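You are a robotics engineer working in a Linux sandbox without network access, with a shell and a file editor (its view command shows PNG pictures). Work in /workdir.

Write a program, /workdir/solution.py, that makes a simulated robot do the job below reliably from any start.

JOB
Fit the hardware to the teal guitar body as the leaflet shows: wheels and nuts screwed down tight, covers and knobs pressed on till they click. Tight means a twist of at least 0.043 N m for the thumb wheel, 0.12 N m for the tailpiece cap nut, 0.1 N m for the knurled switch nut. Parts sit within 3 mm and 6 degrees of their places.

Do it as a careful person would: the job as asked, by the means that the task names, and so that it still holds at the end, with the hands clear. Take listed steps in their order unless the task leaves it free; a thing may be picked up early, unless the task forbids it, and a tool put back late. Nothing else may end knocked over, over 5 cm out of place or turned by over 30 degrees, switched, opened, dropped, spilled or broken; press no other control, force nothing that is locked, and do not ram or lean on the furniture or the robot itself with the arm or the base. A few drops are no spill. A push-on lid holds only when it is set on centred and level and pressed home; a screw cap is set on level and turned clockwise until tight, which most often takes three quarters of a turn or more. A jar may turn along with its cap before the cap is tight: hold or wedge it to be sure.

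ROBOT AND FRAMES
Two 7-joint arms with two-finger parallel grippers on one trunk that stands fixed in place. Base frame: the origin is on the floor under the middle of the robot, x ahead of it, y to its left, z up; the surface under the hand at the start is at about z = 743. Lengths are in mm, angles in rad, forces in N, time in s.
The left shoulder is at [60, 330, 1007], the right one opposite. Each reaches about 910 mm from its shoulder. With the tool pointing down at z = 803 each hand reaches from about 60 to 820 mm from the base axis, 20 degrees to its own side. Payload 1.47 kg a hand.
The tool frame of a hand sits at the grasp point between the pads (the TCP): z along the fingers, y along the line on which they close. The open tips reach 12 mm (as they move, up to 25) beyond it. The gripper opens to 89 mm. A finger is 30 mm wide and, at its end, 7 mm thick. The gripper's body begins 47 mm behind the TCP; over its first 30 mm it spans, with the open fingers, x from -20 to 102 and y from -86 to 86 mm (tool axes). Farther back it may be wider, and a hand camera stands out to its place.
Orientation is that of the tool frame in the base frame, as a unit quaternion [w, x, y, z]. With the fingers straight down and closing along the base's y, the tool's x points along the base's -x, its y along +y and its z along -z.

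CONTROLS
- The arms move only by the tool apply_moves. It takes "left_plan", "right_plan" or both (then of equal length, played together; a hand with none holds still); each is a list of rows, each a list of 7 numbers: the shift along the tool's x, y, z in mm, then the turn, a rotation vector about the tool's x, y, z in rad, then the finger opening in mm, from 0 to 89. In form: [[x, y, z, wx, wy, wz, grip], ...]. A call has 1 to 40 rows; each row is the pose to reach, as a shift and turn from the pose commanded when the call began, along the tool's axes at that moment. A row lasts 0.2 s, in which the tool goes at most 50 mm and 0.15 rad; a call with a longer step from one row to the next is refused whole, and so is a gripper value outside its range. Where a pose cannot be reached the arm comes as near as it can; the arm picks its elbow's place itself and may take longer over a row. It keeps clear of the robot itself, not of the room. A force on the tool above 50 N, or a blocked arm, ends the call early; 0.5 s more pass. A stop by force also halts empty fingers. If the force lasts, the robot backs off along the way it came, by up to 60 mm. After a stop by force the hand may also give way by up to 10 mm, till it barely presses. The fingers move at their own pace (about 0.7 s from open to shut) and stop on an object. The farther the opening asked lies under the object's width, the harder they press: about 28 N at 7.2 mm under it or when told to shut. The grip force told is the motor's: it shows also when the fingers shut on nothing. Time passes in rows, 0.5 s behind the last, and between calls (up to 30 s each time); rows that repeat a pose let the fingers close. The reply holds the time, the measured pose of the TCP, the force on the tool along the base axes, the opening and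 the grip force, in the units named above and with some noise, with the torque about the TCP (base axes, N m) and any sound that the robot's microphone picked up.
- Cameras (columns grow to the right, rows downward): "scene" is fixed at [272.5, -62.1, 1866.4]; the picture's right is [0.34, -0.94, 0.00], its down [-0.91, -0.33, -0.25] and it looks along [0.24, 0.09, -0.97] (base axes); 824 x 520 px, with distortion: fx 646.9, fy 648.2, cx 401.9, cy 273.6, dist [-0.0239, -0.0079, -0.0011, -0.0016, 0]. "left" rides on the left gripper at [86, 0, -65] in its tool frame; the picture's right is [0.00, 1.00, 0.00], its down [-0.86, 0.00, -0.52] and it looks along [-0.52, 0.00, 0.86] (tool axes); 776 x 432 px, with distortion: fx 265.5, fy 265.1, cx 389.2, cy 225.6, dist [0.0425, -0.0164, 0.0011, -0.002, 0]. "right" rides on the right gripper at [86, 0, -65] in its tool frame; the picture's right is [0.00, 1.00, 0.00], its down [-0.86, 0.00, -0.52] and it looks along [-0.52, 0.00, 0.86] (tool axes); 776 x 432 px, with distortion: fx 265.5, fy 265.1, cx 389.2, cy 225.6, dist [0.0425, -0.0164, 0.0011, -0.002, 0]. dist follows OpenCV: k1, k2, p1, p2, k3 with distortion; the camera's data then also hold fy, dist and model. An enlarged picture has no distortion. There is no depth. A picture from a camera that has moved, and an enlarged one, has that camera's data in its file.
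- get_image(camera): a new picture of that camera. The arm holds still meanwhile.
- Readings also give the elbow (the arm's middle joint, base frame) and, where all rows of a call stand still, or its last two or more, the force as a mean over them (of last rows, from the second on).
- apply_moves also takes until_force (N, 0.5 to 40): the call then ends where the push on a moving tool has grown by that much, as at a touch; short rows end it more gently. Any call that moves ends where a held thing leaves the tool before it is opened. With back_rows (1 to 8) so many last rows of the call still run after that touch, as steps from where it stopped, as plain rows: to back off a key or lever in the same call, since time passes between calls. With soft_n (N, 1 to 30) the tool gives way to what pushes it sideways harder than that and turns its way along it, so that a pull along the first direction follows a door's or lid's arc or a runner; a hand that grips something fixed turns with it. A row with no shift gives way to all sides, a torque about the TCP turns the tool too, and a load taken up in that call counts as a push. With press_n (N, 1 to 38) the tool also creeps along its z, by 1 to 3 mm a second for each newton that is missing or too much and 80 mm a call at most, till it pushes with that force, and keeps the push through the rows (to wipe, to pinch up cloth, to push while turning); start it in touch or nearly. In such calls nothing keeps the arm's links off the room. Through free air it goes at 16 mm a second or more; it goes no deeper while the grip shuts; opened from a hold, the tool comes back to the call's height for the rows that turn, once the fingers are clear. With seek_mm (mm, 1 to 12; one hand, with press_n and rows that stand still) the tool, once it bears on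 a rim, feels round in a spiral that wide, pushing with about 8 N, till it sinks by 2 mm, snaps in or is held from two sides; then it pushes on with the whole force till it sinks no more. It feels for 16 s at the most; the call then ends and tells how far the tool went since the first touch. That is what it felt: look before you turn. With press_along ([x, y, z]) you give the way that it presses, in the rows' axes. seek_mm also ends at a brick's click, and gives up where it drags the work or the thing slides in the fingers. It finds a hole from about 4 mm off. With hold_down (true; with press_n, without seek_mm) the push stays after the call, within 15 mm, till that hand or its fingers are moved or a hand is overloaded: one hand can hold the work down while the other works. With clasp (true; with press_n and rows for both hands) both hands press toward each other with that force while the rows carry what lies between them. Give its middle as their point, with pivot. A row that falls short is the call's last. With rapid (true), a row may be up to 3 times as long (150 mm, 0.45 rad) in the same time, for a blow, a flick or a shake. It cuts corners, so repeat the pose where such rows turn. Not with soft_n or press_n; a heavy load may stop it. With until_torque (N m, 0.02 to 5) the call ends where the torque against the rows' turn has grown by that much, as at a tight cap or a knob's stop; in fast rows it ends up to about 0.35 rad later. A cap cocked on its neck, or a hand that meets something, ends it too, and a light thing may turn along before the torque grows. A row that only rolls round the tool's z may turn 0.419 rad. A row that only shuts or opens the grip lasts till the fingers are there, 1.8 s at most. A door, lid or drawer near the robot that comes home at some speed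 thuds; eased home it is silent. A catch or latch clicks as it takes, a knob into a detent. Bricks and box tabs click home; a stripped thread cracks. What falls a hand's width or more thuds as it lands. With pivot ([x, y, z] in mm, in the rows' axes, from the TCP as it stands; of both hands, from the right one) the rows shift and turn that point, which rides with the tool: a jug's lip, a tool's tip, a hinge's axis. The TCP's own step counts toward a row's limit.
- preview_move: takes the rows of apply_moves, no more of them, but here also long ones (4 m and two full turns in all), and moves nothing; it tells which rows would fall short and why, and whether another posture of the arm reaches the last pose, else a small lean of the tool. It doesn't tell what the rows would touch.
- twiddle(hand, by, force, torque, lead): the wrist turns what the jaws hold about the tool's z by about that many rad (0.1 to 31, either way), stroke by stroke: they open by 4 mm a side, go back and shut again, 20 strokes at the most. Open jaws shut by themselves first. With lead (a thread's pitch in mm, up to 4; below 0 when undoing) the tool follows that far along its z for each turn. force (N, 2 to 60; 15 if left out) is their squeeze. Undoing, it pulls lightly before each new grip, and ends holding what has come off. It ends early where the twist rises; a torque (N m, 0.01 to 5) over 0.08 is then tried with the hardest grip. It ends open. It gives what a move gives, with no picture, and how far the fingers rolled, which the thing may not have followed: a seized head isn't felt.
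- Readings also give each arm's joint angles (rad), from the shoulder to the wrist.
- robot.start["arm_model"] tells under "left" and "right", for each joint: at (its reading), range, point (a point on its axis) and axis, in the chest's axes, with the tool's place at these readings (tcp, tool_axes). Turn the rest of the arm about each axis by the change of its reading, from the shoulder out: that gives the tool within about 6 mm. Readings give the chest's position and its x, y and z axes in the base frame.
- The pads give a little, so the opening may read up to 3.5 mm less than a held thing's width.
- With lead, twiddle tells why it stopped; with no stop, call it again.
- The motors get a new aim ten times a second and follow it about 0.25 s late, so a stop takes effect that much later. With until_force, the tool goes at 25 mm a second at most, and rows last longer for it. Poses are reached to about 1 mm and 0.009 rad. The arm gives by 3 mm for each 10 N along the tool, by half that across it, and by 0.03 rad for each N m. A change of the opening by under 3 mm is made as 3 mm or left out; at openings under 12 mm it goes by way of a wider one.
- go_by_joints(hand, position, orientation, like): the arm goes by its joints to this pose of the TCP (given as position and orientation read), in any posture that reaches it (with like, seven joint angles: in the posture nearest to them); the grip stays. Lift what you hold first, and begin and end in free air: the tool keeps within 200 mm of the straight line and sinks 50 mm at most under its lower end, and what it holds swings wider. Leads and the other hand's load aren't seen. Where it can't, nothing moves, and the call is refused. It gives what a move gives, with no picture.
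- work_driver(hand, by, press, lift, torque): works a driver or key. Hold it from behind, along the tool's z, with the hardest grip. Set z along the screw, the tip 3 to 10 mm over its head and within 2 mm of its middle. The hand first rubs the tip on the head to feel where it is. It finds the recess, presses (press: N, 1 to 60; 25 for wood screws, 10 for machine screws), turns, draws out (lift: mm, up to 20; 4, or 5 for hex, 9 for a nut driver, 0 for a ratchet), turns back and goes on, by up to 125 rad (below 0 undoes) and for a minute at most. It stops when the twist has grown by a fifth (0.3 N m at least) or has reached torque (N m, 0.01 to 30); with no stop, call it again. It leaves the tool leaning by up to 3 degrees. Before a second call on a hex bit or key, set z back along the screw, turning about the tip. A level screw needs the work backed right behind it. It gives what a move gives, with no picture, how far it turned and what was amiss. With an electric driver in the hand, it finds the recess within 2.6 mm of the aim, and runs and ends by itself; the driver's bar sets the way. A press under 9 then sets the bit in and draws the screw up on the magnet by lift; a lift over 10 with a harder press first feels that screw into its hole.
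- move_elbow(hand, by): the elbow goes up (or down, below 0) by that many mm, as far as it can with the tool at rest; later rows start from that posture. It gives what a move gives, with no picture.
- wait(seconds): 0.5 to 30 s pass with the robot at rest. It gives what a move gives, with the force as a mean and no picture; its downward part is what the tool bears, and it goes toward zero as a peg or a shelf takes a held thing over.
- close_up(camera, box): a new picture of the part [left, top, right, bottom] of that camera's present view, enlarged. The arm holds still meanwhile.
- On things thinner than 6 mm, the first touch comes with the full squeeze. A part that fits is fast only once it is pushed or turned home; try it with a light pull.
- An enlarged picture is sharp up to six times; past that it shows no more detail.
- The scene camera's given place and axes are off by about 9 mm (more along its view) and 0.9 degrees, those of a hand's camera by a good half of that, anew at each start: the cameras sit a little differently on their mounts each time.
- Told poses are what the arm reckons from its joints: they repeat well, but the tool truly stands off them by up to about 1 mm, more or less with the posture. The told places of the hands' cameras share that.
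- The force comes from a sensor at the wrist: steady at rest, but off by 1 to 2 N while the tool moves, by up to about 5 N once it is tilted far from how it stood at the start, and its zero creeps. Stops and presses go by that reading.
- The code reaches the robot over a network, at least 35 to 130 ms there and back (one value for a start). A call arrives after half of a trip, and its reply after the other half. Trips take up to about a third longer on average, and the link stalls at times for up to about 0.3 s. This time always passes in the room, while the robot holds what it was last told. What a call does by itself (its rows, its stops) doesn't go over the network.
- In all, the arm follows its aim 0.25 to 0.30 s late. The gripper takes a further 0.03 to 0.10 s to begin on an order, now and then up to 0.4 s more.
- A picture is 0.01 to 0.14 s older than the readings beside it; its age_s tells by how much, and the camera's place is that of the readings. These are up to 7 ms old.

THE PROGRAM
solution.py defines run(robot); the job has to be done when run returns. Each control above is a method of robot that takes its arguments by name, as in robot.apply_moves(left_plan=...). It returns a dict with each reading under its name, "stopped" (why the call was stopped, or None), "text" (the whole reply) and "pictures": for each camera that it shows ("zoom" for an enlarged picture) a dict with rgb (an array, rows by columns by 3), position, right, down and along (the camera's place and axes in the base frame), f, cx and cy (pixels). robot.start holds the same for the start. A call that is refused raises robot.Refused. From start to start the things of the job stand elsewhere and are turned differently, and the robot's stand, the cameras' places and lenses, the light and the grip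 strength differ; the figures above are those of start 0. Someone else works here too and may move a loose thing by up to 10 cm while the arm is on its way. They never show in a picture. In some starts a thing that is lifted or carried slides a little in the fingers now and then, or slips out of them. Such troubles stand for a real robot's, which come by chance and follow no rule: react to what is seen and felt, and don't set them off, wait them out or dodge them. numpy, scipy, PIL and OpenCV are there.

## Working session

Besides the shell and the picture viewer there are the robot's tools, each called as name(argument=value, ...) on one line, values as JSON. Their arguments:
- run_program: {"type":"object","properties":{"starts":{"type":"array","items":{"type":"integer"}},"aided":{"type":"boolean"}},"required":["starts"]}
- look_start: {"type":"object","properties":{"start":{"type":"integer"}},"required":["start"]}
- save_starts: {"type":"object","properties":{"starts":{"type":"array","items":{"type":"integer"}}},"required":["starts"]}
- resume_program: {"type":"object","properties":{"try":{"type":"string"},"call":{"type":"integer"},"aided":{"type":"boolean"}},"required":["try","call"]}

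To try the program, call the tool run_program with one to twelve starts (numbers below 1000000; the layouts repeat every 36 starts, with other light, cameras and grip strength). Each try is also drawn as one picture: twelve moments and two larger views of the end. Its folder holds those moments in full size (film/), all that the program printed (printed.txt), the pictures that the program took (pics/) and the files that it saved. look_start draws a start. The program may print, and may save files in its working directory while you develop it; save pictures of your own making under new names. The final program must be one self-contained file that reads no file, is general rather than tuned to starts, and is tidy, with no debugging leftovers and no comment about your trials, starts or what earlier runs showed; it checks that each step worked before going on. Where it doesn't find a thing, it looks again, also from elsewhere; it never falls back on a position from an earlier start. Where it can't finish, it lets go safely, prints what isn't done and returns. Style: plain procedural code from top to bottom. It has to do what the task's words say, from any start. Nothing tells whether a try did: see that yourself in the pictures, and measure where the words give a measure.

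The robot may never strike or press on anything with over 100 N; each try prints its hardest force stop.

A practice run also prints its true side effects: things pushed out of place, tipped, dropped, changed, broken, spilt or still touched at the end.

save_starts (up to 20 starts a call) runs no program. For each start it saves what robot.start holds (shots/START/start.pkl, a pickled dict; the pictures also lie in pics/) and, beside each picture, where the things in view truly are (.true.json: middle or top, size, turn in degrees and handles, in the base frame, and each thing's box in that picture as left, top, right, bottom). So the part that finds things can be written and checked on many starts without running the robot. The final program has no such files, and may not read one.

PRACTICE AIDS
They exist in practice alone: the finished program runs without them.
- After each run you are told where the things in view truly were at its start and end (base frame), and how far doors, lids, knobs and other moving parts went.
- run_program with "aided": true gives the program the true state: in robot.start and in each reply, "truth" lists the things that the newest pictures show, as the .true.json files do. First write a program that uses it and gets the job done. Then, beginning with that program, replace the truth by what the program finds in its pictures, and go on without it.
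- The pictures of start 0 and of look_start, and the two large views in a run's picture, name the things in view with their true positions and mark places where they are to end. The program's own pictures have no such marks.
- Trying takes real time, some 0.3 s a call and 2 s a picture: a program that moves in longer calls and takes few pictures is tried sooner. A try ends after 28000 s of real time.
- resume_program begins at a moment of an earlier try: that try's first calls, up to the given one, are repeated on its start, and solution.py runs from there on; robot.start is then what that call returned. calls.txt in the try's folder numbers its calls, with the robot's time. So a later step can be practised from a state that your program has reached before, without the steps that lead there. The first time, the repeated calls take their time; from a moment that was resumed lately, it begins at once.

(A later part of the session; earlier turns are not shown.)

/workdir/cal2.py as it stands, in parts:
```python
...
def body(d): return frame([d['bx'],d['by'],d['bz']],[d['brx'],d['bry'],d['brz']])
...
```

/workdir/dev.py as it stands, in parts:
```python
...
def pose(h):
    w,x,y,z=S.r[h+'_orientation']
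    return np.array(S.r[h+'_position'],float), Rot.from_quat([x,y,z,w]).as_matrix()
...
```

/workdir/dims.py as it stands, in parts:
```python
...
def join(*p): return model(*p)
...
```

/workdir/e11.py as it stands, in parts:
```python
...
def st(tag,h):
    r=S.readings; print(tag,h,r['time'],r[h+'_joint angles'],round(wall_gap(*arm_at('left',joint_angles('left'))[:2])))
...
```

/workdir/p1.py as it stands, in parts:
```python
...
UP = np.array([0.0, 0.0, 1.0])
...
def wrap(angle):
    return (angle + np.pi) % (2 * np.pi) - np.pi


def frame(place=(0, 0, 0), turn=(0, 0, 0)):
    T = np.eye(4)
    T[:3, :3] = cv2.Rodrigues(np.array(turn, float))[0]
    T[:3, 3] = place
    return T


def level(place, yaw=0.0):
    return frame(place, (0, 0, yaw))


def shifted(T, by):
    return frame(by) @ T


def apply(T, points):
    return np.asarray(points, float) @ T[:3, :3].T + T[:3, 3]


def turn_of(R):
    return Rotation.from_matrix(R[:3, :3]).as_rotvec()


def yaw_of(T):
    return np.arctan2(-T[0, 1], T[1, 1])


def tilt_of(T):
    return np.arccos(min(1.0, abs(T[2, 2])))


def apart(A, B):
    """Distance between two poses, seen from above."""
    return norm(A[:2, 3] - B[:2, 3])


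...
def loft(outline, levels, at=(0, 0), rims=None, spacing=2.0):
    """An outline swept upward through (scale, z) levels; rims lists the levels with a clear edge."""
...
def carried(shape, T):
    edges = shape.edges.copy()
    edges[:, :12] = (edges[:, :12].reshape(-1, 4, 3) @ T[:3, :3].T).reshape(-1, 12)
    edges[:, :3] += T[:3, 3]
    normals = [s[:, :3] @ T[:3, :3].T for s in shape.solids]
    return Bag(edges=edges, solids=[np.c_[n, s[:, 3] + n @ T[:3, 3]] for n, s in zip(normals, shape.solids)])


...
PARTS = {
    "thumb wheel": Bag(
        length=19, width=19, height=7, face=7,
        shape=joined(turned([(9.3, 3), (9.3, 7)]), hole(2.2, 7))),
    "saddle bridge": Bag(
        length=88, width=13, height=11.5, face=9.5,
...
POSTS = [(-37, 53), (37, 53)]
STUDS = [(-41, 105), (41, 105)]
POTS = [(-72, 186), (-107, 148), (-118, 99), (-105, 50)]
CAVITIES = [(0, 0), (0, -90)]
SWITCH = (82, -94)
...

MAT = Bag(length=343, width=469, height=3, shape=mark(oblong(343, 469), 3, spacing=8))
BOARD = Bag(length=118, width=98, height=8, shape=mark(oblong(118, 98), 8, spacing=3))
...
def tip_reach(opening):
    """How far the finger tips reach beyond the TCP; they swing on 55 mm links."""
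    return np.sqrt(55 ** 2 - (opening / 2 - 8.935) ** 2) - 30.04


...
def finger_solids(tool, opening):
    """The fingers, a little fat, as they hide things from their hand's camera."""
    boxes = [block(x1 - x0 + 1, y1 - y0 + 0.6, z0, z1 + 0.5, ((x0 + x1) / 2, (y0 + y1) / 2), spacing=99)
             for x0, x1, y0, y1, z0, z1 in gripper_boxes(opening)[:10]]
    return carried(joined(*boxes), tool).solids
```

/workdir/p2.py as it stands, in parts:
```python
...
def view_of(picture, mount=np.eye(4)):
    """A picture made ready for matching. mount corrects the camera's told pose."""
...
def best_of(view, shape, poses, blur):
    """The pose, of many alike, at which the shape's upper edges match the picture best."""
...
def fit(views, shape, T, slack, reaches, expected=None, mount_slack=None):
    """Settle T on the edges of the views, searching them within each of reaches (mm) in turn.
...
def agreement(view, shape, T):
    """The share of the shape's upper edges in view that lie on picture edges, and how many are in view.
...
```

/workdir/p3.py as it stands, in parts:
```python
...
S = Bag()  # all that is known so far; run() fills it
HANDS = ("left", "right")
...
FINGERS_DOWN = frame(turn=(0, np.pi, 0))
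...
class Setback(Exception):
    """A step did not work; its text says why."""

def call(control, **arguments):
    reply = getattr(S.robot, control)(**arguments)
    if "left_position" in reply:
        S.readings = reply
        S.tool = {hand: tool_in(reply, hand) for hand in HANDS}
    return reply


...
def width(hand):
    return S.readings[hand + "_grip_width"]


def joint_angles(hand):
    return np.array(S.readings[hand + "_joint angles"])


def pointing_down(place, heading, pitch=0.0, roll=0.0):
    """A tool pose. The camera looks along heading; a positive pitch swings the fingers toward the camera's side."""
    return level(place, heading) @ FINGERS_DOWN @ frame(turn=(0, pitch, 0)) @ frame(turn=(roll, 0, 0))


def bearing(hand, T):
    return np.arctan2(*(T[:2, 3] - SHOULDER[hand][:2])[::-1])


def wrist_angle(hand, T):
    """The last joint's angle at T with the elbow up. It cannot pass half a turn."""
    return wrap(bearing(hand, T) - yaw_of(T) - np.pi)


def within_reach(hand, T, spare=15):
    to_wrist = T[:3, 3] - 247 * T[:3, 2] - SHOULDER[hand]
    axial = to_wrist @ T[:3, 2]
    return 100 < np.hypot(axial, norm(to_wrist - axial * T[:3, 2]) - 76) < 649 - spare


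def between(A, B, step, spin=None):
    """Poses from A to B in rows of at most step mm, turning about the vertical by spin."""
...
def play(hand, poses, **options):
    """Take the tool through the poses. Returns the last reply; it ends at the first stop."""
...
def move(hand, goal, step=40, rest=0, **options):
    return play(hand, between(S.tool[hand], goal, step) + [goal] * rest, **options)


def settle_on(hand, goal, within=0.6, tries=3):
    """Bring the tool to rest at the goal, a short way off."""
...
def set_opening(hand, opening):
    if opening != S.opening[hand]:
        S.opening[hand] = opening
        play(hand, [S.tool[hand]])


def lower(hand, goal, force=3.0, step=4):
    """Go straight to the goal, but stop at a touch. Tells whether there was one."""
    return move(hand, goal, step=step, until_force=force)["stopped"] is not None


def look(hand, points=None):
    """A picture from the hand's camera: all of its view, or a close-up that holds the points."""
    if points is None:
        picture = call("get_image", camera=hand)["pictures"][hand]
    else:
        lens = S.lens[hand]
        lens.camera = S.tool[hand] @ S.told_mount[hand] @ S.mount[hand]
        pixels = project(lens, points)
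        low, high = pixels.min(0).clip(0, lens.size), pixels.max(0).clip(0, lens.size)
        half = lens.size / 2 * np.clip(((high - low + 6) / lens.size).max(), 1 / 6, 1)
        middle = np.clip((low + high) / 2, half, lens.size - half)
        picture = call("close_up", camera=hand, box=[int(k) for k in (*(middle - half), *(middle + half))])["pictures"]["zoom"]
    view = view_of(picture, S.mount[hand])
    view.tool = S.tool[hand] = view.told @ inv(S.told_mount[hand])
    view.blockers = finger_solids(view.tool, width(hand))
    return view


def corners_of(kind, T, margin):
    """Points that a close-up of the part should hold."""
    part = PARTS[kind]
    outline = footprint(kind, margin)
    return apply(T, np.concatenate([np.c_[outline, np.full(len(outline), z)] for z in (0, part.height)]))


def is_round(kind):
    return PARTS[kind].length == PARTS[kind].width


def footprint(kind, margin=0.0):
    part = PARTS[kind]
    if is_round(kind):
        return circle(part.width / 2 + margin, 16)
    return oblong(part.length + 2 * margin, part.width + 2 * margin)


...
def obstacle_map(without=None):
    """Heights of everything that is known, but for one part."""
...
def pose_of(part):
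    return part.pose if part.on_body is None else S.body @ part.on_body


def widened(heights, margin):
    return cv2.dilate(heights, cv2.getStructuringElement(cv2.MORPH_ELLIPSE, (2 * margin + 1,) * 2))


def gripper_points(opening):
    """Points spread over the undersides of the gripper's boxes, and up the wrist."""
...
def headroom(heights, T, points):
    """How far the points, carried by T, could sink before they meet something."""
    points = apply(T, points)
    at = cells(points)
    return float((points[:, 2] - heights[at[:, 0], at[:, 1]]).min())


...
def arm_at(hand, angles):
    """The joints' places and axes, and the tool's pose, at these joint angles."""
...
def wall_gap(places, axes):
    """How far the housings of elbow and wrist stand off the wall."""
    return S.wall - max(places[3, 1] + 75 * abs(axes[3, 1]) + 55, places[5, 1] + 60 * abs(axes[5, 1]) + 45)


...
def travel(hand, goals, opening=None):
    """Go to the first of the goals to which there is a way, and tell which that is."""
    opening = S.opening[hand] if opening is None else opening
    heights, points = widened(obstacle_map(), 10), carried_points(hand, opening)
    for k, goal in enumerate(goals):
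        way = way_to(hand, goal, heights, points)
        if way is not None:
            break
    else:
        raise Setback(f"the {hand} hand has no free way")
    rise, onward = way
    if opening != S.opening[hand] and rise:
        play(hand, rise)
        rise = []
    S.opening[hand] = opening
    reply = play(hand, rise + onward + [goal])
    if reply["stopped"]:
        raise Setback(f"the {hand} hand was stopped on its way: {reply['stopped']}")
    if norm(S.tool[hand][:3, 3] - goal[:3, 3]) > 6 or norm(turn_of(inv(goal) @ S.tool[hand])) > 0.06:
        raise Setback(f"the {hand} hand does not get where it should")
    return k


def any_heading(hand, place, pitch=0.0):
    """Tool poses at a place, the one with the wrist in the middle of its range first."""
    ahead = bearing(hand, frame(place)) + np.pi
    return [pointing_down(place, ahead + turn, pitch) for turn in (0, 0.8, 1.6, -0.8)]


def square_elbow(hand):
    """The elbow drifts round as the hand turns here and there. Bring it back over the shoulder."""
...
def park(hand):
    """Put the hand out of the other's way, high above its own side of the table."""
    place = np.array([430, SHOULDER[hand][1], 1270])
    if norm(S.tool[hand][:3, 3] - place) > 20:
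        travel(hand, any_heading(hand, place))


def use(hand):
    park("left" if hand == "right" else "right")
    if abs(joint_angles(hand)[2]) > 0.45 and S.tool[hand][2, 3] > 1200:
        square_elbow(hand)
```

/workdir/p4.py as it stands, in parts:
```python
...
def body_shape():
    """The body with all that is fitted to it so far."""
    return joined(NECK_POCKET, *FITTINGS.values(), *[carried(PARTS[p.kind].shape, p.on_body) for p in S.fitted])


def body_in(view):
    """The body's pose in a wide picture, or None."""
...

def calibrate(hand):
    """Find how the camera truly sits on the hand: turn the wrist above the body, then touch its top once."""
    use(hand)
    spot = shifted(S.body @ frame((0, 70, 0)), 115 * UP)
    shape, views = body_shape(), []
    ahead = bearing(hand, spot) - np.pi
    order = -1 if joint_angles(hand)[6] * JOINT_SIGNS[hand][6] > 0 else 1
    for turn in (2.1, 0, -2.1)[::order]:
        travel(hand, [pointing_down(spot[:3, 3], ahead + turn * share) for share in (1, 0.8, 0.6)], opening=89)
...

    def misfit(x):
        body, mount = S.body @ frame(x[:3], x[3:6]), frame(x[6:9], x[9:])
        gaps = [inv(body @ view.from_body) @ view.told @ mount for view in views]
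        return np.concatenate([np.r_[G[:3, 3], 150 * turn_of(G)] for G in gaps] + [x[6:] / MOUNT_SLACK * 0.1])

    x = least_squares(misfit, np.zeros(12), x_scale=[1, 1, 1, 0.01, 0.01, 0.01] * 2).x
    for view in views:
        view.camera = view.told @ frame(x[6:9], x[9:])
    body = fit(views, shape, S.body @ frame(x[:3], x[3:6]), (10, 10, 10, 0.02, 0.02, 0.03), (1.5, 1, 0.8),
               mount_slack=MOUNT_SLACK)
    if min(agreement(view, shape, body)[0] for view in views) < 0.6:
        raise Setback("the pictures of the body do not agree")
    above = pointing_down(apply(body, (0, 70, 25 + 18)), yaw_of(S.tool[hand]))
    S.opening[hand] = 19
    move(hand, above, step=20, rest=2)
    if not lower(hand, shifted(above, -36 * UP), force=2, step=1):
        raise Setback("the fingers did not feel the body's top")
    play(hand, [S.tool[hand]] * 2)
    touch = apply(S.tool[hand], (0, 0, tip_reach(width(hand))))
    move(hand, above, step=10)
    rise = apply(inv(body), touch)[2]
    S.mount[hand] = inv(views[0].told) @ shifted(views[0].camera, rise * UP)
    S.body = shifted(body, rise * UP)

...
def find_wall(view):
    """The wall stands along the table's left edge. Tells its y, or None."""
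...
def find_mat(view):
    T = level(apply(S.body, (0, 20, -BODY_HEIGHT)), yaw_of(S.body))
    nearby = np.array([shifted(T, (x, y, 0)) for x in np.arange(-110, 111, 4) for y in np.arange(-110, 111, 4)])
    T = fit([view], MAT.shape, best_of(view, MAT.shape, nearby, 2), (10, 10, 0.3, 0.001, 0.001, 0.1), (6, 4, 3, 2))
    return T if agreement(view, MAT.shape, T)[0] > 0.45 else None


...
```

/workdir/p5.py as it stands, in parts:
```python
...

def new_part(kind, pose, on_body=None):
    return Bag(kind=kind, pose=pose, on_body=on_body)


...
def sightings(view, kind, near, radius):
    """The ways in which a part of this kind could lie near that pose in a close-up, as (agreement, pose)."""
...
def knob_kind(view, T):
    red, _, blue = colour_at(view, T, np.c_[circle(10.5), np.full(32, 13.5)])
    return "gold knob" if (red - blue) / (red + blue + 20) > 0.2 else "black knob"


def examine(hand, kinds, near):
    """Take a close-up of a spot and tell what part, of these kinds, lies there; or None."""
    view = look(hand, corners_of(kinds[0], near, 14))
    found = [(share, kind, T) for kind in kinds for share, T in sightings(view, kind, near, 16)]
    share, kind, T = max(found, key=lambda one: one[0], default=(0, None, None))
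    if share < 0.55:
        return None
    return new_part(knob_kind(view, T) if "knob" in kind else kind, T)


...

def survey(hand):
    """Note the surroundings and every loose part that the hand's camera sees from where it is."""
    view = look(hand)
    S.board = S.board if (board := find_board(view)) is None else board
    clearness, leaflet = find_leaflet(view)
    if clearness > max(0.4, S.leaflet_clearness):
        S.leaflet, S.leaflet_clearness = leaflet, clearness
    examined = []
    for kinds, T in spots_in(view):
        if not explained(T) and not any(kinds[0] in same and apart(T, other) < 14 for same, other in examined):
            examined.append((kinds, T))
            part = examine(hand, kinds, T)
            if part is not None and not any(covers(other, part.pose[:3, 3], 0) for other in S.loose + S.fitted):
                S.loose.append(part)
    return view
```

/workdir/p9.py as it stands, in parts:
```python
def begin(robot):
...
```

```bash
cd /workdir && python3 - <<'E'
s=open('p3.py').read()
s=s.replace('''def call(control''','''class NoWay(Setback):
    """The hand cannot get there; nothing has moved."""


def call(control''')
s=s.replace('raise Setback(f"the {hand} hand has no free way")','raise NoWay(f"the {hand} hand has no free way")')
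s=s.replace('''    if abs(joint_angles(hand)[2]) > 0.45 and S.tool[hand][2, 3] > 1200:
        square_elbow(hand)''','''    if abs(joint_angles(hand)[2]) > 0.6 and S.held[hand] is None:
        square_elbow(hand)''')
s=s.replace('''    view.blockers = finger_solids(view.tool, width(hand))
''','''    view.blockers = finger_solids(view.tool, width(hand))
''')
open('p3.py','w').write(s)

s=open('p4.py').read()
a=s.index('def calibrate'); b=s.index('    def misfit')
s=s[:a]+'''def body_near(view, shape):
    """The body's pose in a picture from a camera whose mount is not yet known, or None."""
    found = []
    for z in (0, -7, 7, -14, 14):
        nearby = np.array([shifted(S.body, (x, y, z)) for x in np.arange(-24, 25, 1.5) for y in np.arange(-24, 25, 1.5)])
        T = fit([view], shape, best_of(view, shape, nearby, 4), (10, 10, 10, 0.02, 0.02, 0.03), (4, 4, 3, 3, 2, 1.5, 1))
        found.append((agreement(view, shape, T)[0], T))
        if found[-1][0] > 0.78:
            break
    share, T = max(found, key=lambda one: one[0])
    return T if share > 0.6 else None


def calibrate(hand):
    """Find how the camera truly sits on the hand: turn the wrist above the body, then touch its top once."""
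    use(hand)
    spot = apply(S.body, (0, 70, 115))
    shape, views = body_shape(), []
    ahead = bearing(hand, frame(spot)) - np.pi
    for place, turn in ((apply(S.body, (0, -40, 115)), 0), (spot, 0), (spot, -2.1), (spot, 2.1)):
        travel(hand, [pointing_down(place, ahead + turn * share) for share in (1, 0.8, 0.6)], opening=89)
        play(hand, [S.tool[hand]] * 2)
        view = look(hand, apply(S.tool[hand], [(30, -165, 115), (30, 165, 115)]))
        T = body_near(view, shape)
        if T is None:
            raise Setback("the body's edges are not where they were")
        view.from_body = inv(T) @ view.camera
        views.append(view)

'''+s[b:]
s=s.replace('''    above = pointing_down(apply(body, (0, 70, 25 + 18)), yaw_of(S.tool[hand]))
    S.opening[hand] = 19
    move(hand, above, step=20, rest=2)
''','''    above = pointing_down(apply(body, (0, 70, 25 + 22)), ahead)
    S.opening[hand] = 19
    play(hand, between(S.tool[hand], pointing_down(spot, ahead), 20) + between(pointing_down(spot, ahead), above, 20) + [above])
''').replace("shifted(above, -36 * UP)","shifted(above, -44 * UP)")
open('p4.py','w').write(s)

s=open('p5.py').read()
s=s.replace('''def new_part(kind, pose, on_body=None):
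    return Bag(kind=kind, pose=pose, on_body=on_body)''','''def new_part(kind, pose, clearness, on_body=None):
    return Bag(kind=kind, pose=pose, clearness=clearness, on_body=on_body)''')
s=s.replace("(red + blue + 20) > 0.2","(red + blue + 20) > 0.38").replace('''else kind, T)''','''else kind, T, share)''')
s=s.replace("if share < 0.55:","if share < 0.53:")
s=s.replace('''                S.loose.append(part)
    return view''','''                S.loose.append(part)
    for kind in PARTS:
        alike = sorted((part for part in S.loose if part.kind == kind), key=lambda part: -part.clearness)
        for part in alike[still_loose(kind):]:
            forget(part)
    return view''')
s=s.replace('''def survey(hand):''','''def still_loose(kind):
    """How many parts of this kind must be lying about."""
    taken = S.fitted + [part for part in S.held.values() if part is not None]
    return sum(step.kind == kind for step in STEPS) - sum(part.kind == kind for part in taken)


def forget(part):
    S.loose = [other for other in S.loose if other is not part]


def survey(hand):''')
s+='''

VIEWPOINTS = {"right": [(430, -170), (620, -200), (620, 20)], "left": [(640, 150), (650, 310), (450, 300)]}


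def survey_from(hand, x, y, z=1010):
    use(hand)
    travel(hand, any_heading(hand, (x, y, z), pitch=0.3), opening=89)
    play(hand, [S.tool[hand]] * 2)
    return survey(hand)
'''
open('p5.py','w').write(s)

s=open('p1.py').read()
s=s.replace('''MAT = Bag(''','''# Grips: the width between the pads, and how low and how high above the underside the finger tips may be.
GRIPS = {
    "thumb wheel": Bag(width=18.6, low=1.2, high=4.4),
    "saddle bridge": Bag(width=12.8, low=1.5, high=5),
    "tailpiece": Bag(width=17.9, low=1, high=2.8),
    "cap nut": Bag(width=16.9, low=4, high=8.5),
    "switch ring": Bag(width=33.1, low=-2.2, high=0.8),
    "switch nut": Bag(width=19.1, low=0.8, high=3.4),
    "pickup": Bag(width=29, low=14, high=16.5),
    "cover": Bag(width=35.2, low=4.5, high=9.5),
    "gold knob": Bag(width=25, low=4, high=8.5),
    "black knob": Bag(width=25, low=4, high=8.5),
}


def steps(kind, places, entry, taken, home, thread=None, clicks=False):
    """Heights of the part's underside: where it meets its seat, under which the seat has taken it, and at home."""
    return [Bag(kind=kind, at=at, entry=entry, taken=taken, home=home, thread=thread, clicks=clicks) for at in places]


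STEPS = [
    *steps("thumb wheel", POSTS, 19, 8, 0, thread=Bag(lead=0.7, torque=0.11, tips=1.6)),
    *steps("saddle bridge", [(0, 53)], 19, 8.5, 7),
    *steps("tailpiece", [(0, 105)], 16, 4, 2.3),
    *steps("cap nut", STUDS, 16, 14.5, 7.1, thread=Bag(lead=1.25, torque=0.18, tips=8.5)),
    *steps("switch ring", [SWITCH], 30, 6.8, 0),
    *steps("switch nut", [SWITCH], 30, 7.8, 1.7, thread=Bag(lead=1, torque=0.16, tips=1.5)),
    *steps("pickup", CAVITIES, 0, -8, -10),
    *steps("cover", CAVITIES, 13, 7, 0, clicks=True),
    *[step for kind, at in zip(("black knob", "gold knob") * 2, POTS) for step in steps(kind, [at], 11.6, 10, 3, clicks=True)],
]

MAT = Bag(''')
open('p1.py','w').write(s)
E
cat > p6.py <<'E'


# ---------------------------------------------------------------- taking a part

def grip_pose(kind, turn, pitch, roll, tips):
    """The tool in the part's frame. A pitched hand takes the part near the low corner of its pads."""
    T = pointing_down((0, 0, 0), turn, pitch, roll)
    return shifted(T, tips * UP - apply(T, (-np.clip(30 * pitch, -7, 7), 0, tip_reach(GRIPS[kind].width))))


def turns_of(kind):
    """Turns about its own axis that leave a part looking the same."""
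    return np.arange(0, 2 * np.pi, np.pi / 12 if is_round(kind) else np.pi)


def strain(hand, T, rise):
    """What it costs the arm to work at T and up to rise above it; None if it cannot."""
    angle = wrist_angle(hand, T)
    if abs(angle) > 2.5 or not within_reach(hand, T) or not within_reach(hand, shifted(T, rise * UP), spare=10):
        return None
    return 4 * abs(angle + 0.4 * (hand == "left"))


def seat_turns(hand, step, in_hand, heights):
    """The turns at which the hand can bring the part to its seat, as (cost, turn), the best first."""
    points, found = gripper_points(GRIPS[step.kind].width + 8), []
    for turn in turns_of(step.kind):
        T = S.body @ level((*step.at, step.taken - 0.5), turn) @ inv(in_hand)
        cost = strain(hand, T, step.entry + 30 - step.taken)
        if cost is not None and headroom(heights, T, points) > 0.3:
            found.append((cost, turn))
    return sorted(found)


def grasps(hand, part, step):
    """The ways for this hand to take the part so that it can also seat it, the best first."""
    grip, T, found = GRIPS[part.kind], pose_of(part), []
    heights = obstacle_map(without=part)
    maps = {margin: widened(heights, margin) for margin in (1, 2, 4, 7)}
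    choices = [(maps[margin], grip.width + gap, np.r_[gripper_points(grip.width + gap), gripper_points(grip.width)], cost)
               for margin, gap, cost in ((7, 14, 0), (4, 12, 6), (2, 8, 16), (1, 5, 40))]
    for pitch in (0, 0.15, -0.15, 0.3, -0.3, 0.45, -0.45, 0.6, -0.6):
        if sum(grasp.cost < 150 * abs(pitch) for grasp in found) > 5:
            break
        seats = seat_turns(hand, step, inv(grip_pose(part.kind, 0, pitch, 0, grip.low + 1)), maps[2])
        for turn in turns_of(part.kind) if seats else []:
            for roll in (0,) if is_round(part.kind) else (0, 0.12, -0.12, 0.24, -0.24):
                tool = T @ grip_pose(part.kind, turn, pitch, roll, grip.low)
                cost = strain(hand, tool, 70)
                for heights, opening, points, tightness in choices if cost is not None else []:
                    rise = max(0, 0.8 - headroom(heights, tool, points))
                    if rise <= grip.high - grip.low:
                        found.append(Bag(cost=cost + seats[0][0] + 150 * abs(pitch) + 400 * abs(roll) + tightness + 5 * rise,
                                         turn=turn, pitch=pitch, opening=round(opening + 25 * abs(roll), 1),
                                         tool=grip_pose(part.kind, turn, pitch, roll, grip.low + rise)))
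    found.sort(key=lambda grasp: grasp.cost)
    return list({(grasp.turn, grasp.pitch): grasp for grasp in found[::-1]}.values()) and found


def above(part, grasp, gap):
    """The grasp's tool pose, drawn up till the finger tips are gap above the part."""
    return shifted(pose_of(part) @ grasp.tool, (PARTS[part.kind].height - GRIPS[part.kind].low + gap) * UP)


def see_again(hand, part, radius):
    """Correct a loose part's pose from close by, and tell by how much. A part that is gone is forgotten."""
    before = part.pose
    view = look(hand, corners_of(part.kind, before, radius))
    share, T = max(sightings(view, part.kind, before, radius), key=lambda one: one[0], default=(0, None))
    if share < 0.5 or ("knob" in part.kind and knob_kind(view, T) != part.kind):
        forget(part)
        raise Setback(f"the {part.kind} is not where it was")
    part.pose, part.clearness = T, max(share, part.clearness)
    change = inv(before) @ T
    return norm(change[:3, 3]) + 50 * norm(turn_of(change))


def approach(part, step):
    """Bring the hand that suits best above the part. Tells the hand and its grasp."""
    options = {hand: grasps(hand, part, step) for hand in HANDS}
    able = [hand for hand in HANDS if options[hand]]
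    for hand in sorted(able, key=lambda hand: options[hand][0].cost + 12 * (hand == "left")):
        use(hand)
        best = {}
        for grasp in options[hand]:
            best.setdefault((grasp.turn, grasp.pitch), grasp)
        best = list(best.values())[:10]
        try:
            grasp = best[travel(hand, [above(part, grasp, 40) for grasp in best], opening=best[0].opening + 10)]
        except NoWay:
            continue
        return hand, grasp
    raise Setback(f"no hand can get at the {part.kind}")


def take(part, step):
    """Pick the part up. Tells with which hand."""
    grip = GRIPS[part.kind]
    for _ in range(3):
        hand, grasp = approach(part, step)
        if see_again(hand, part, 14) < 7:
            break
    S.opening[hand] = grasp.opening
    settle_on(hand, above(part, grasp, 4), within=1)
    if see_again(hand, part, 7) > 5:
        raise Setback(f"the {part.kind} has moved")
    settle_on(hand, above(part, grasp, 2))
    goal = part.pose @ grasp.tool
    if lower(hand, goal, step=2):
        short = S.tool[hand][2, 3] - goal[2, 3]
        move(hand, shifted(S.tool[hand], 1.2 * UP), rest=1)
        if short > grip.high - grip.low:
            raise Setback(f"a finger met something beside the {part.kind}")
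    set_opening(hand, round(grip.width - 8, 1))
    play(hand, [S.tool[hand]] * 2)
    if abs(width(hand) - grip.width + 0.5) > 2.5:
        raise Setback(f"the fingers shut to {width(hand):.1f} mm, which is not the {part.kind}")
    in_hand = inv(grip_pose(part.kind, 0, grasp.pitch, 0, 0))
    in_hand[:3, 3] = apply(inv(S.tool[hand]), part.pose[:3, 3]) * (1, 0, 1)
    forget(part)
    S.held[hand], S.in_hand[hand] = part, in_hand
    if move(hand, shifted(S.tool[hand], 20 * UP), step=5)["stopped"]:
        raise Setback(f"the {part.kind} did not come up")
    return hand


# ---------------------------------------------------------------- seating a part

def see_body(hand):
    """Correct the body's pose from a wide picture; tell by how much it is off at the worst."""
    view, shape = look(hand), body_shape()
    view.blockers += held_solids(hand)
    T = fit([view], shape, S.body, (3, 3, 2, 0.006, 0.006, 0.02), (4, 3, 2, 1.5, 1, 0.8))
    if agreement(view, shape, T)[0] < 0.6:
        T = body_in(view)
        if T is None:
            S.body_lost = True
            raise Setback("the guitar body is not where it was")
    change, S.body = inv(S.body) @ T, T
    return norm(change[:2, 3]) + 150 * abs(yaw_of(change))


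def held_solids(hand):
    part = S.held[hand]
    if part is None:
        return []
    size = PARTS[part.kind]
    hull = loft(footprint(part.kind, 0.8), [(1, -0.8), (1, size.height + 0.5)], spacing=99)
    return carried(hull, S.tool[hand] @ S.in_hand[hand]).solids


def see_in_hand(hand, view):
    """Correct the held part's pose in the fingers. It may have slid or tipped between the pads."""
    kind = S.held[hand].kind
    shape, spin = PARTS[kind].shape, 1e-4 if is_round(kind) else 0.02
    expected = view.tool @ S.in_hand[hand]
    T = fit([view], shape, expected, (2, 0.6, 0.4, 0.01, 0.03, spin), (1.2, 1, 0.8, 0.6, 0.5, 0.4))
    share = agreement(view, shape, T)[0]
    if share < 0.55 or apart(T, expected) > 1.2:
        found = [(share, T)]
        for z in (0, -3, -6, 3):
            nearby = np.array([expected @ frame((x, 0, z), (0, tip, 0)) for x in np.arange(-12, 12.1, 0.4)
                               for tip in np.arange(-0.4, 0.41, 0.05)])
            T = fit([view], shape, best_of(view, shape, nearby, 2), (3, 0.6, 3, 0.03, 0.1, spin), (1.2, 1, 0.8, 0.6, 0.5, 0.4))
            found.append((agreement(view, shape, T)[0], T))
        share, T = max(found, key=lambda one: one[0])
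    if share < 0.45:
        raise Setback(f"the {kind} does not sit in the fingers as it should")
    S.in_hand[hand] = inv(view.tool) @ T


def aim(hand, step):
    """Measure the held part and its seat in one close-up."""
    seat = S.body @ level((*step.at, 0), yaw_of(inv(S.body) @ S.tool[hand] @ S.in_hand[hand]))
    view = look(hand, np.r_[corners_of(step.kind, S.tool[hand] @ S.in_hand[hand], 5), corners_of(step.kind, seat, 3)])
    see_in_hand(hand, view)
    view.blockers += held_solids(hand)
    S.body = fit([view], body_shape(), S.body, (0.6, 0.6, 0.1, 2e-4, 2e-4, 2e-4), (1, 0.8, 0.6, 0.5))


def over_seat(hand, step, turn, z, off=(0, 0)):
    """The tool pose that holds the part's underside z above the body at its seat."""
    return S.body @ level((*np.add(step.at, off), z), turn) @ inv(S.in_hand[hand])


def held_height(hand):
    return apply(inv(S.body), (S.tool[hand] @ S.in_hand[hand])[:3, 3])[2]


def bring(hand, step):
    """Carry the part to above its seat. Tells how it is turned there."""
    for _ in range(3):
        turns = [turn for _, turn in seat_turns(hand, step, S.in_hand[hand], widened(obstacle_map(), 2))][:10]
        turn = turns[travel(hand, [over_seat(hand, step, turn, step.entry + 14) for turn in turns])]
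        play(hand, [S.tool[hand]] * 2)
        if see_body(hand) < 8:
            return turn
    raise Setback("the guitar body does not lie still")


def ease_down(hand, step, turn):
    """Lower the part on its seat, which guides it. Tells whether the seat has taken it."""
    points, heights = gripper_points(GRIPS[step.kind].width + 8), obstacle_map()
    for _ in range(4):
        before = held_height(hand)
        depth = min(before - step.home + 2, headroom(heights, S.tool[hand], points) - 0.5)
        touched = lower(hand, shifted(S.tool[hand], -depth * UP), force=3.5, step=2)
        play(hand, [S.tool[hand]])
        if not touched or held_height(hand) < step.home + 0.7 or before - held_height(hand) < 0.8:
            break
    return held_height(hand) < step.taken


NUDGES = [(0, 0), (0, 0), (0.5, 0), (-0.5, 0), (0, 0.5), (0, -0.5), (0.9, 0), (-0.9, 0)]


def seat(hand, step):
    """Set the held part on its seat, press it till it clicks if it is of that sort, and let go."""
    turn = bring(hand, step)
    aim(hand, step)
    for nudge in NUDGES:
        settle_on(hand, over_seat(hand, step, turn, step.entry + 4))
        aim(hand, step)
        settle_on(hand, over_seat(hand, step, turn, step.entry + 1.5, nudge), within=0.35)
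        if ease_down(hand, step, turn):
            break
        move(hand, shifted(S.tool[hand], (step.entry + 4 - held_height(hand)) * UP), step=3)
    else:
        raise Setback(f"the {step.kind} does not go on")
    clicked = step.clicks and press(hand)
    let_go(hand)
    return clicked


def press(hand):
    """Press straight down, harder and harder, till a click is heard. Tells whether it was."""
    start = S.tool[hand]
    for force in (15, 25, 34):
        reply = play(hand, [S.tool[hand]] * 6, press_n=force, press_along=[float(k) for k in -S.tool[hand][2, :3]])
        if "snap" in reply["text"] or "click" in reply["text"]:
            return True
        if reply["stopped"] or start[2, 3] - S.tool[hand][2, 3] > 12:
            break
    return False


def let_go(hand):
    kind = S.held[hand].kind
    S.held[hand] = None
    set_opening(hand, round(GRIPS[kind].width + 8, 1))
    move(hand, shifted(S.tool[hand], 35 * UP), step=8)
E
cat > p7.py <<'E'


# ---------------------------------------------------------------- checking and making fast

def hand_over(step, z, opening, hand=None):
    """Bring a hand upright over the seat, its finger tips z above the body. Tells which hand."""
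    for hand in sorted(HANDS, key=lambda one: S.tool[one][2, 3]):
        place = apply(S.body, (*step.at, z + tip_reach(opening)))
        goals = [pointing_down(place, yaw_of(S.body) + turn) for turn in turns_of(step.kind)]
        goals = [T for T in goals if strain(hand, shifted(T, -z * UP), z) is not None]
        goals.sort(key=lambda T: strain(hand, T, 0) + 3 * abs(wrap(yaw_of(T) - yaw_of(S.tool[hand]))))
        if goals:
            use(hand)
            try:
                travel(hand, goals[:8], opening=opening)
            except NoWay:
                continue
            play(hand, [S.tool[hand]] * 2)
            return hand
    raise Setback(f"no hand gets over the seat of the {step.kind}")


def inspect(step):
    """Look at a seat. Tells the hand, and the part's pose on the body if the part is on that seat."""
    size = PARTS[step.kind]
    for _ in range(3):
        hand = hand_over(step, max(step.entry, step.taken + size.height) + 15, min(size.width + 30, 89))
        if see_body(hand) < 8:
            break
    seat_pose = S.body @ frame((*step.at, step.home))
    view = look(hand, np.r_[corners_of(step.kind, seat_pose, 8), corners_of(step.kind, shifted(seat_pose, 10 * UP), 8)])
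    found = []
    for rise in np.arange(0, min(step.entry, step.taken + 6) - step.home + 0.1, 1.5):
        spin = 1e-4 if is_round(step.kind) else 0.02
        T = fit([view], size.shape, seat_pose @ frame(rise * UP), (0.15, 0.15, 2, 0.03, 0.03, spin), (1.2, 1, 0.8, 0.6, 0.5, 0.4))
        found.append((agreement(view, size.shape, T)[0], T))
    share, T = max(found, key=lambda one: one[0])
    S.last_share = share
    return hand, inv(S.body) @ T if share > 0.5 else None


def is_home(step, T):
    return T is not None and abs(T[2, 3] - step.home) < 1.2 and tilt_of(T) < 0.06


def screw(hand, step, T):
    """Turn the part that sits on its thread at T till it is tight. Tells whether the twist rose as asked."""
    grip, thread = GRIPS[step.kind], step.thread
    S.opening[hand] = round(grip.width + 8, 1)
    heading = yaw_of(S.tool[hand])
    z = T[2, 3] + thread.tips + tip_reach(grip.width)
    settle_on(hand, pointing_down(apply(S.body, (*step.at, z + PARTS[step.kind].height + 2)), heading))
    if lower(hand, pointing_down(apply(S.body, (*step.at, z)), heading), step=2):
        raise Setback(f"a finger met something beside the {step.kind}")
    lowest, tight = step.home + thread.tips + tip_reach(grip.width) - 0.5, False
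    for _ in range(10):
        reply = call("twiddle", hand=hand, by=2 * np.pi, force=15, torque=thread.torque, lead=thread.lead)
        tight = "rose to the torque" in reply["text"]
        if tight or reply["stopped"]:
            break
        z = max(lowest, apply(inv(S.body), S.tool[hand][:3, 3])[2])
        settle_on(hand, pointing_down(apply(S.body, (*step.at, z)), heading))
    move(hand, shifted(S.tool[hand], 35 * UP), step=8)
    return tight
E
cat > log.py <<'E'


import pickle as _pk, time as _tm, inspect as _ins, sys as _sys
LOG=[]; _N=[0]; _TR=[None]; _F=open('trace.txt','w')
def fmt(T): return f"{np.round(T[:3,3],2).tolist()} {np.round(turn_of(T),3).tolist()}"
def note(*a): print(*a,file=_F,flush=True)
def _where():
    f=_sys._getframe(2); out=[]
    while f and len(out)<4:
        if f.f_code.co_name not in('run','_run','_w','play','move','<module>','_run_code','_run_module_as_main'): out.append(f.f_code.co_name)
        f=f.f_back
    return '<'.join(out)
_call=call
def call(control,**a):
    try: r=_call(control,**a)
    except Exception as e: note('REFUSED',control,e); raise
    _N[0]+=1; w=_where()
    if r.get('truth') is not None: _TR[0]=r['truth']
    for k,p in (r.get('pictures') or {}).items():
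        if 'examine' in w and not KEEP_ALL: continue
        p=dict(p); p['rgb']=cv2.imencode('.png',p['rgb'])[1]; p['hand']=a.get('camera'); p['tag']=w; p['n']=_N[0]; p['mount']=S.mount[a['camera']].copy() if a.get('camera') in S.mount else None
        p['r']={k:v for k,v in S.readings.items() if k not in('pictures','text','arm_model','truth')}; p['truth']=r.get('truth'); p['S']=_pk.dumps(_state()); LOG.append(p)
    h=a.get('hand') or a.get('camera') or ('left' if 'left_plan' in a else 'right')
    if control in('get_image','close_up'):
        if 'examine' not in w: note(_N[0],control,h,w)
    else:
        extra=' | '.join(l for l in r['text'].split('\n') if not l.startswith(('left','right','chest','time','hardest','stops so')))
        note(_N[0],r['time'],control[:7],h[0],w,r[h+'_position'],'F',r[h+'_wrist_force'],'M',r[h+'_wrist_torque'],'w',r[h+'_grip_width'],'j3/7',r[h+'_joint angles'][2],r[h+'_joint angles'][6],'gap',round(wall_gap(*arm_at('left',joint_angles('left'))[:2])),extra)
    return r
KEEP_ALL=False
def _state():
    d={k:v for k,v in S.__dict__.items() if k not in('robot','readings','lens')}
    d['lens']={h:Bag(f=v.f,centre=v.centre,size=v.size) for h,v in S.lens.items()}
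    d['readings']={k:v for k,v in S.readings.items() if k not in('pictures','text','arm_model','truth')}
    return d
def checkpoint(tag):
    note('CHECKPOINT',tag,_N[0]); _pk.dump(_state(),open(f'state_{_N[0]}.pkl','wb'))
def restore(robot,path,n):
    S.__dict__.update(_pk.load(open(f'/workdir/{path}/state_{n}.pkl','rb'))); S.robot=robot; _N[0]=n
def dump(): _pk.dump(LOG,open('log.pkl','wb'))
def _trace(name,after):
    f=globals()[name]
    def _w(*a,**k):
        r=f(*a,**k); note('   >',name,after(r,*a,**k)); return r
    globals()[name]=_w
_trace('see_again',lambda r,h,p,rad:f'{p.kind} change {r:.2f} clear {p.clearness:.2f} {fmt(p.pose)}')
_trace('see_body',lambda r,h:f'change {r:.2f} {fmt(S.body)}')
_trace('aim',lambda r,h,st:f'hand {fmt(S.in_hand[h]@FINGERS_DOWN)} body {fmt(S.body)} part-on-body {fmt(inv(S.body)@S.tool[h]@S.in_hand[h])}')
_trace('ease_down',lambda r,h,st,t:f'{r} {fmt(inv(S.body)@S.tool[h]@S.in_hand[h])}')
_trace('approach',lambda r,p,st:f'{p.kind} {r[0]} cost {r[1].cost:.0f} pitch {r[1].pitch} opening {r[1].opening} {fmt(p.pose)}')
_trace('inspect',lambda r,st:f'{st.kind} share {S.last_share:.2f} {None if r[1] is None else fmt(r[1])} TRUTH '+str([(t['name'][-6:],t['centre'],t.get('yaw'),t.get('tilt'),t.get('foot_top_z')) for t in (_TR[0] or []) if st.kind.split()[-1] in t['name'] and norm(np.array(t['centre'][:2])-apply(S.body,(*st.at,0))[:2])<20]))
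E
cat > e12.py <<'E'
def run(robot):
    try: go(robot)
    finally: dump()
def go(robot):
    begin(robot)
    first={h:view_of(robot.start['pictures'][h]) for h in HANDS}
    for h in HANDS: first[h].blockers=finger_solids(S.tool[h],width(h))
    S.body=body_in(first['right'])
    for h in ('right','left'):
        calibrate(h); note(fmt(S.body),fmt(S.mount[h]))
        v=first[h]; v.camera=v.told@S.mount[h]
        if h=='right': S.mat=find_mat(v)
        else: S.wall=find_wall(v)
        for x,y in VIEWPOINTS[h]: survey_from(h,x,y)
    for p in S.loose: note(p.kind,fmt(p.pose),p.clearness)
    work(0)
def work(first):
    for k,step in list(enumerate(STEPS))[first:]:
        checkpoint(f'{k} {step.kind}')
        part=max((p for p in S.loose if p.kind==step.kind),key=lambda p:p.clearness)
        hand=take(part,step); c=seat(hand,step)
        hand,T=inspect(step); tight=None
        if step.thread:
            tight=screw(hand,step,T); hand,T=inspect(step)
        print(k,step.kind,S.readings['time'],c,tight,None if T is None else fmt(T))
        if T is None: T=frame((*step.at,step.home))
        S.fitted.append(new_part(step.kind,None,1,T))
    park('left'); park('right'); call('get_image',camera='scene')
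E
./mk log.py e12.py
```

```text
(no output)
```

run_program(starts=[0,1], aided=true)

```text
start 0: the program crashed; ended at 155 s after 173 calls; force stops 0; side effects: none; picture: runs/020_start0/film.png
truly, at the start (base frame, mm): saddle bridge middle [675.0, 356.0, 746.0], turned -106.0 degrees; tailpiece middle [629.0, 266.0, 746.0], turned -143.0 degrees; switch ring middle [543.0, 283.0, 756.0], turned -97.0 degrees; soapbar pickup middle [354.0, -321.0, 751.0], turned -94.0 degrees; soapbar pickup middle [491.0, -335.0, 751.0], turned -102.0 degrees; knurled switch nut middle [537.0, 233.0, 756.0], turned -97.0 degrees; soapbar cover middle [556.0, 380.0, 747.0], turned -77.0 degrees; thumb wheel middle [697.0, 200.0, 743.0], turned 56.0 degrees; tailpiece cap nut middle [391.0, 240.0, 747.0], turned 170.0 degrees; soapbar cover middle [678.0, -356.0, 747.0], turned -79.0 degrees; thumb wheel middle [297.0, -65.0, 743.0], turned -63.0 degrees; tailpiece cap nut middle [759.0, 183.0, 747.0], turned 177.0 degrees; gold knob middle [434.0, 370.0, 747.0], turned 65.0 degrees; black knob middle [383.0, 291.0, 747.0], turned -74.0 degrees; gold knob middle [333.0, 271.0, 747.0], turned -149.0 degrees; black knob middle [322.0, 335.0, 747.0], turned 23.0 degrees
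truly, at the end (base frame, mm): saddle bridge middle [675.0, 356.0, 746.0], turned -106.0 degrees; tailpiece middle [629.0, 266.0, 746.0], turned -143.0 degrees; switch ring middle [543.0, 283.0, 756.0], turned -97.0 degrees; soapbar pickup middle [354.0, -321.0, 751.0], turned -94.0 degrees; soapbar pickup middle [491.0, -335.0, 751.0], turned -102.0 degrees; knurled switch nut middle [537.0, 233.0, 756.0], turned -97.0 degrees; soapbar cover middle [556.0, 380.0, 747.0], turned -77.0 degrees; tailpiece cap nut middle [391.0, 240.0, 747.0], turned 170.0 degrees; soapbar cover middle [678.0, -356.0, 747.0], turned -79.0 degrees; thumb wheel middle [297.0, -65.0, 743.0], turned -63.0 degrees; gold knob middle [434.0, 370.0, 747.0], turned 65.0 degrees; black knob middle [383.0, 291.0, 747.0], turned -74.0 degrees; gold knob middle [333.0, 271.0, 747.0], turned -149.0 degrees; black knob middle [322.0, 335.0, 747.0], turned 23.0 degrees; hardware board middle [502.0, 263.0, 750.0], turned -97.0 degrees; guitar body middle [490.0, -51.0, 780.0], turned -90.0 degrees
Traceback (most recent call last):
  File "solution.py", line 1497, in run
    try: go(robot)
         ~~^^^^^^^
  File "solution.py", line 1511, in go
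    work(0)
    ~~~~^^^
  File "solution.py", line 1516, in work
    hand=take(part,step); c=seat(hand,step)
  File "solution.py", line 1217, in take
    if see_again(hand, part, 7) > 5:
       ~~~~~~~~~^^^^^^^^^^^^^^^
  File "solution.py", line 1488, in _w
    r=f(*a,**k); note('   >',name,after(r,*a,**k)); return r
  File "solution.py", line 1184, in see_again
    raise Setback(f"the {part.kind} is not where it was")
<run_path>.Setback: the thumb wheel is not where it was

start 1: the program crashed; ended at 415 s after 256 calls; force stops 0; side effects: none; picture: runs/020_start1/film.png
truly, at the start (base frame, mm): saddle bridge middle [382.0, 366.0, 746.0], turned 10.0 degrees; tailpiece middle [577.0, 226.0, 746.0], turned -5.0 degrees; switch ring middle [512.0, 256.0, 756.0], turned -82.0 degrees; soapbar pickup middle [332.0, -380.0, 751.0], turned 37.0 degrees; soapbar pickup middle [586.0, -388.0, 751.0], turned 154.0 degrees; knurled switch nut middle [519.0, 207.0, 756.0], turned -82.0 degrees; soapbar cover middle [692.0, 272.0, 747.0], turned -101.0 degrees; thumb wheel middle [353.0, 276.0, 743.0], turned -175.0 degrees; tailpiece cap nut middle [503.0, 317.0, 747.0], turned -177.0 degrees; soapbar cover middle [719.0, -367.0, 747.0], turned -172.0 degrees; thumb wheel middle [485.0, 179.0, 751.0], turned -24.0 degrees; tailpiece cap nut middle [297.0, -111.0, 747.0], turned -57.0 degrees; gold knob middle [584.0, 330.0, 747.0], turned 155.0 degrees; black knob middle [683.0, 63.0, 747.0], turned -156.0 degrees; gold knob middle [326.0, 197.0, 747.0], turned -152.0 degrees; black knob middle [300.0, 250.0, 747.0], turned 11.0 degrees
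truly, at the end (base frame, mm): saddle bridge middle [382.0, 366.0, 746.0], turned 10.0 degrees; tailpiece middle [577.0, 226.0, 746.0], turned -5.0 degrees; switch ring middle [512.0, 256.0, 756.0], turned -82.0 degrees; soapbar pickup middle [332.0, -380.0, 751.0], turned 37.0 degrees; soapbar pickup middle [586.0, -388.0, 751.0], turned 154.0 degrees; knurled switch nut middle [519.0, 207.0, 756.0], turned -82.0 degrees; soapbar cover middle [692.0, 272.0, 747.0], turned -101.0 degrees; thumb wheel middle [453.0, -67.0, 789.0], turned 140.0 degrees; tailpiece cap nut middle [503.0, 317.0, 747.0], turned -177.0 degrees; soapbar cover middle [719.0, -367.0, 747.0], turned -172.0 degrees; thumb wheel middle [527.0, -67.0, 791.0], turned -84.0 degrees; tailpiece cap nut middle [297.0, -111.0, 747.0], turned -57.0 degrees; gold knob middle [584.0, 330.0, 747.0], turned 155.0 degrees; black knob middle [683.0, 63.0, 747.0], turned -156.0 degrees; gold knob middle [326.0, 197.0, 747.0], turned -152.0 degrees; black knob middle [300.0, 250.0, 747.0], turned 11.0 degrees
0 thumb wheel 347.0 False True [-36.95, 52.94, 0.71] [0.011, 0.008, -0.0]
Traceback (most recent call last):
  File "solution.py", line 1497, in run
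    try: go(robot)
         ~~^^^^^^^
  File "solution.py", line 1511, in go
    work(0)
    ~~~~^^^
  File "solution.py", line 1519, in work
    tight=screw(hand,step,T); hand,T=inspect(step)
  File "solution.py", line 1425, in screw
    settle_on(hand, pointing_down(apply(S.body, (*step.at, z)), heading))
    ~~~~~~~~~^^^^^^^^^^^^^^^^^^^^^^^^^^^^^^^^^^^^^^^^^^^^^^^^^^^^^^^^^^^^
  File "solution.py", line 578, in settle_on
    move(hand, goal, step=12, rest=2)
    ~~~~^^^^^^^^^^^^^^^^^^^^^^^^^^^^^
  File "solution.py", line 572, in move
    return play(hand, between(S.tool[hand], goal, step) + [goal] * rest, **options)
  File "solution.py", line 565, in play
    reply = call("apply_moves", **{hand + "_plan": rows}, **options)
  File "solution.py", line 1459, in call
    try: r=_call(control,**a)
           ~~~~~^^^^^^^^^^^^^
  File "solution.py", line 508, in call
    reply = getattr(S.robot, control)(**arguments)
Refused: row 1 steps farther than a row can; nothing moved
```

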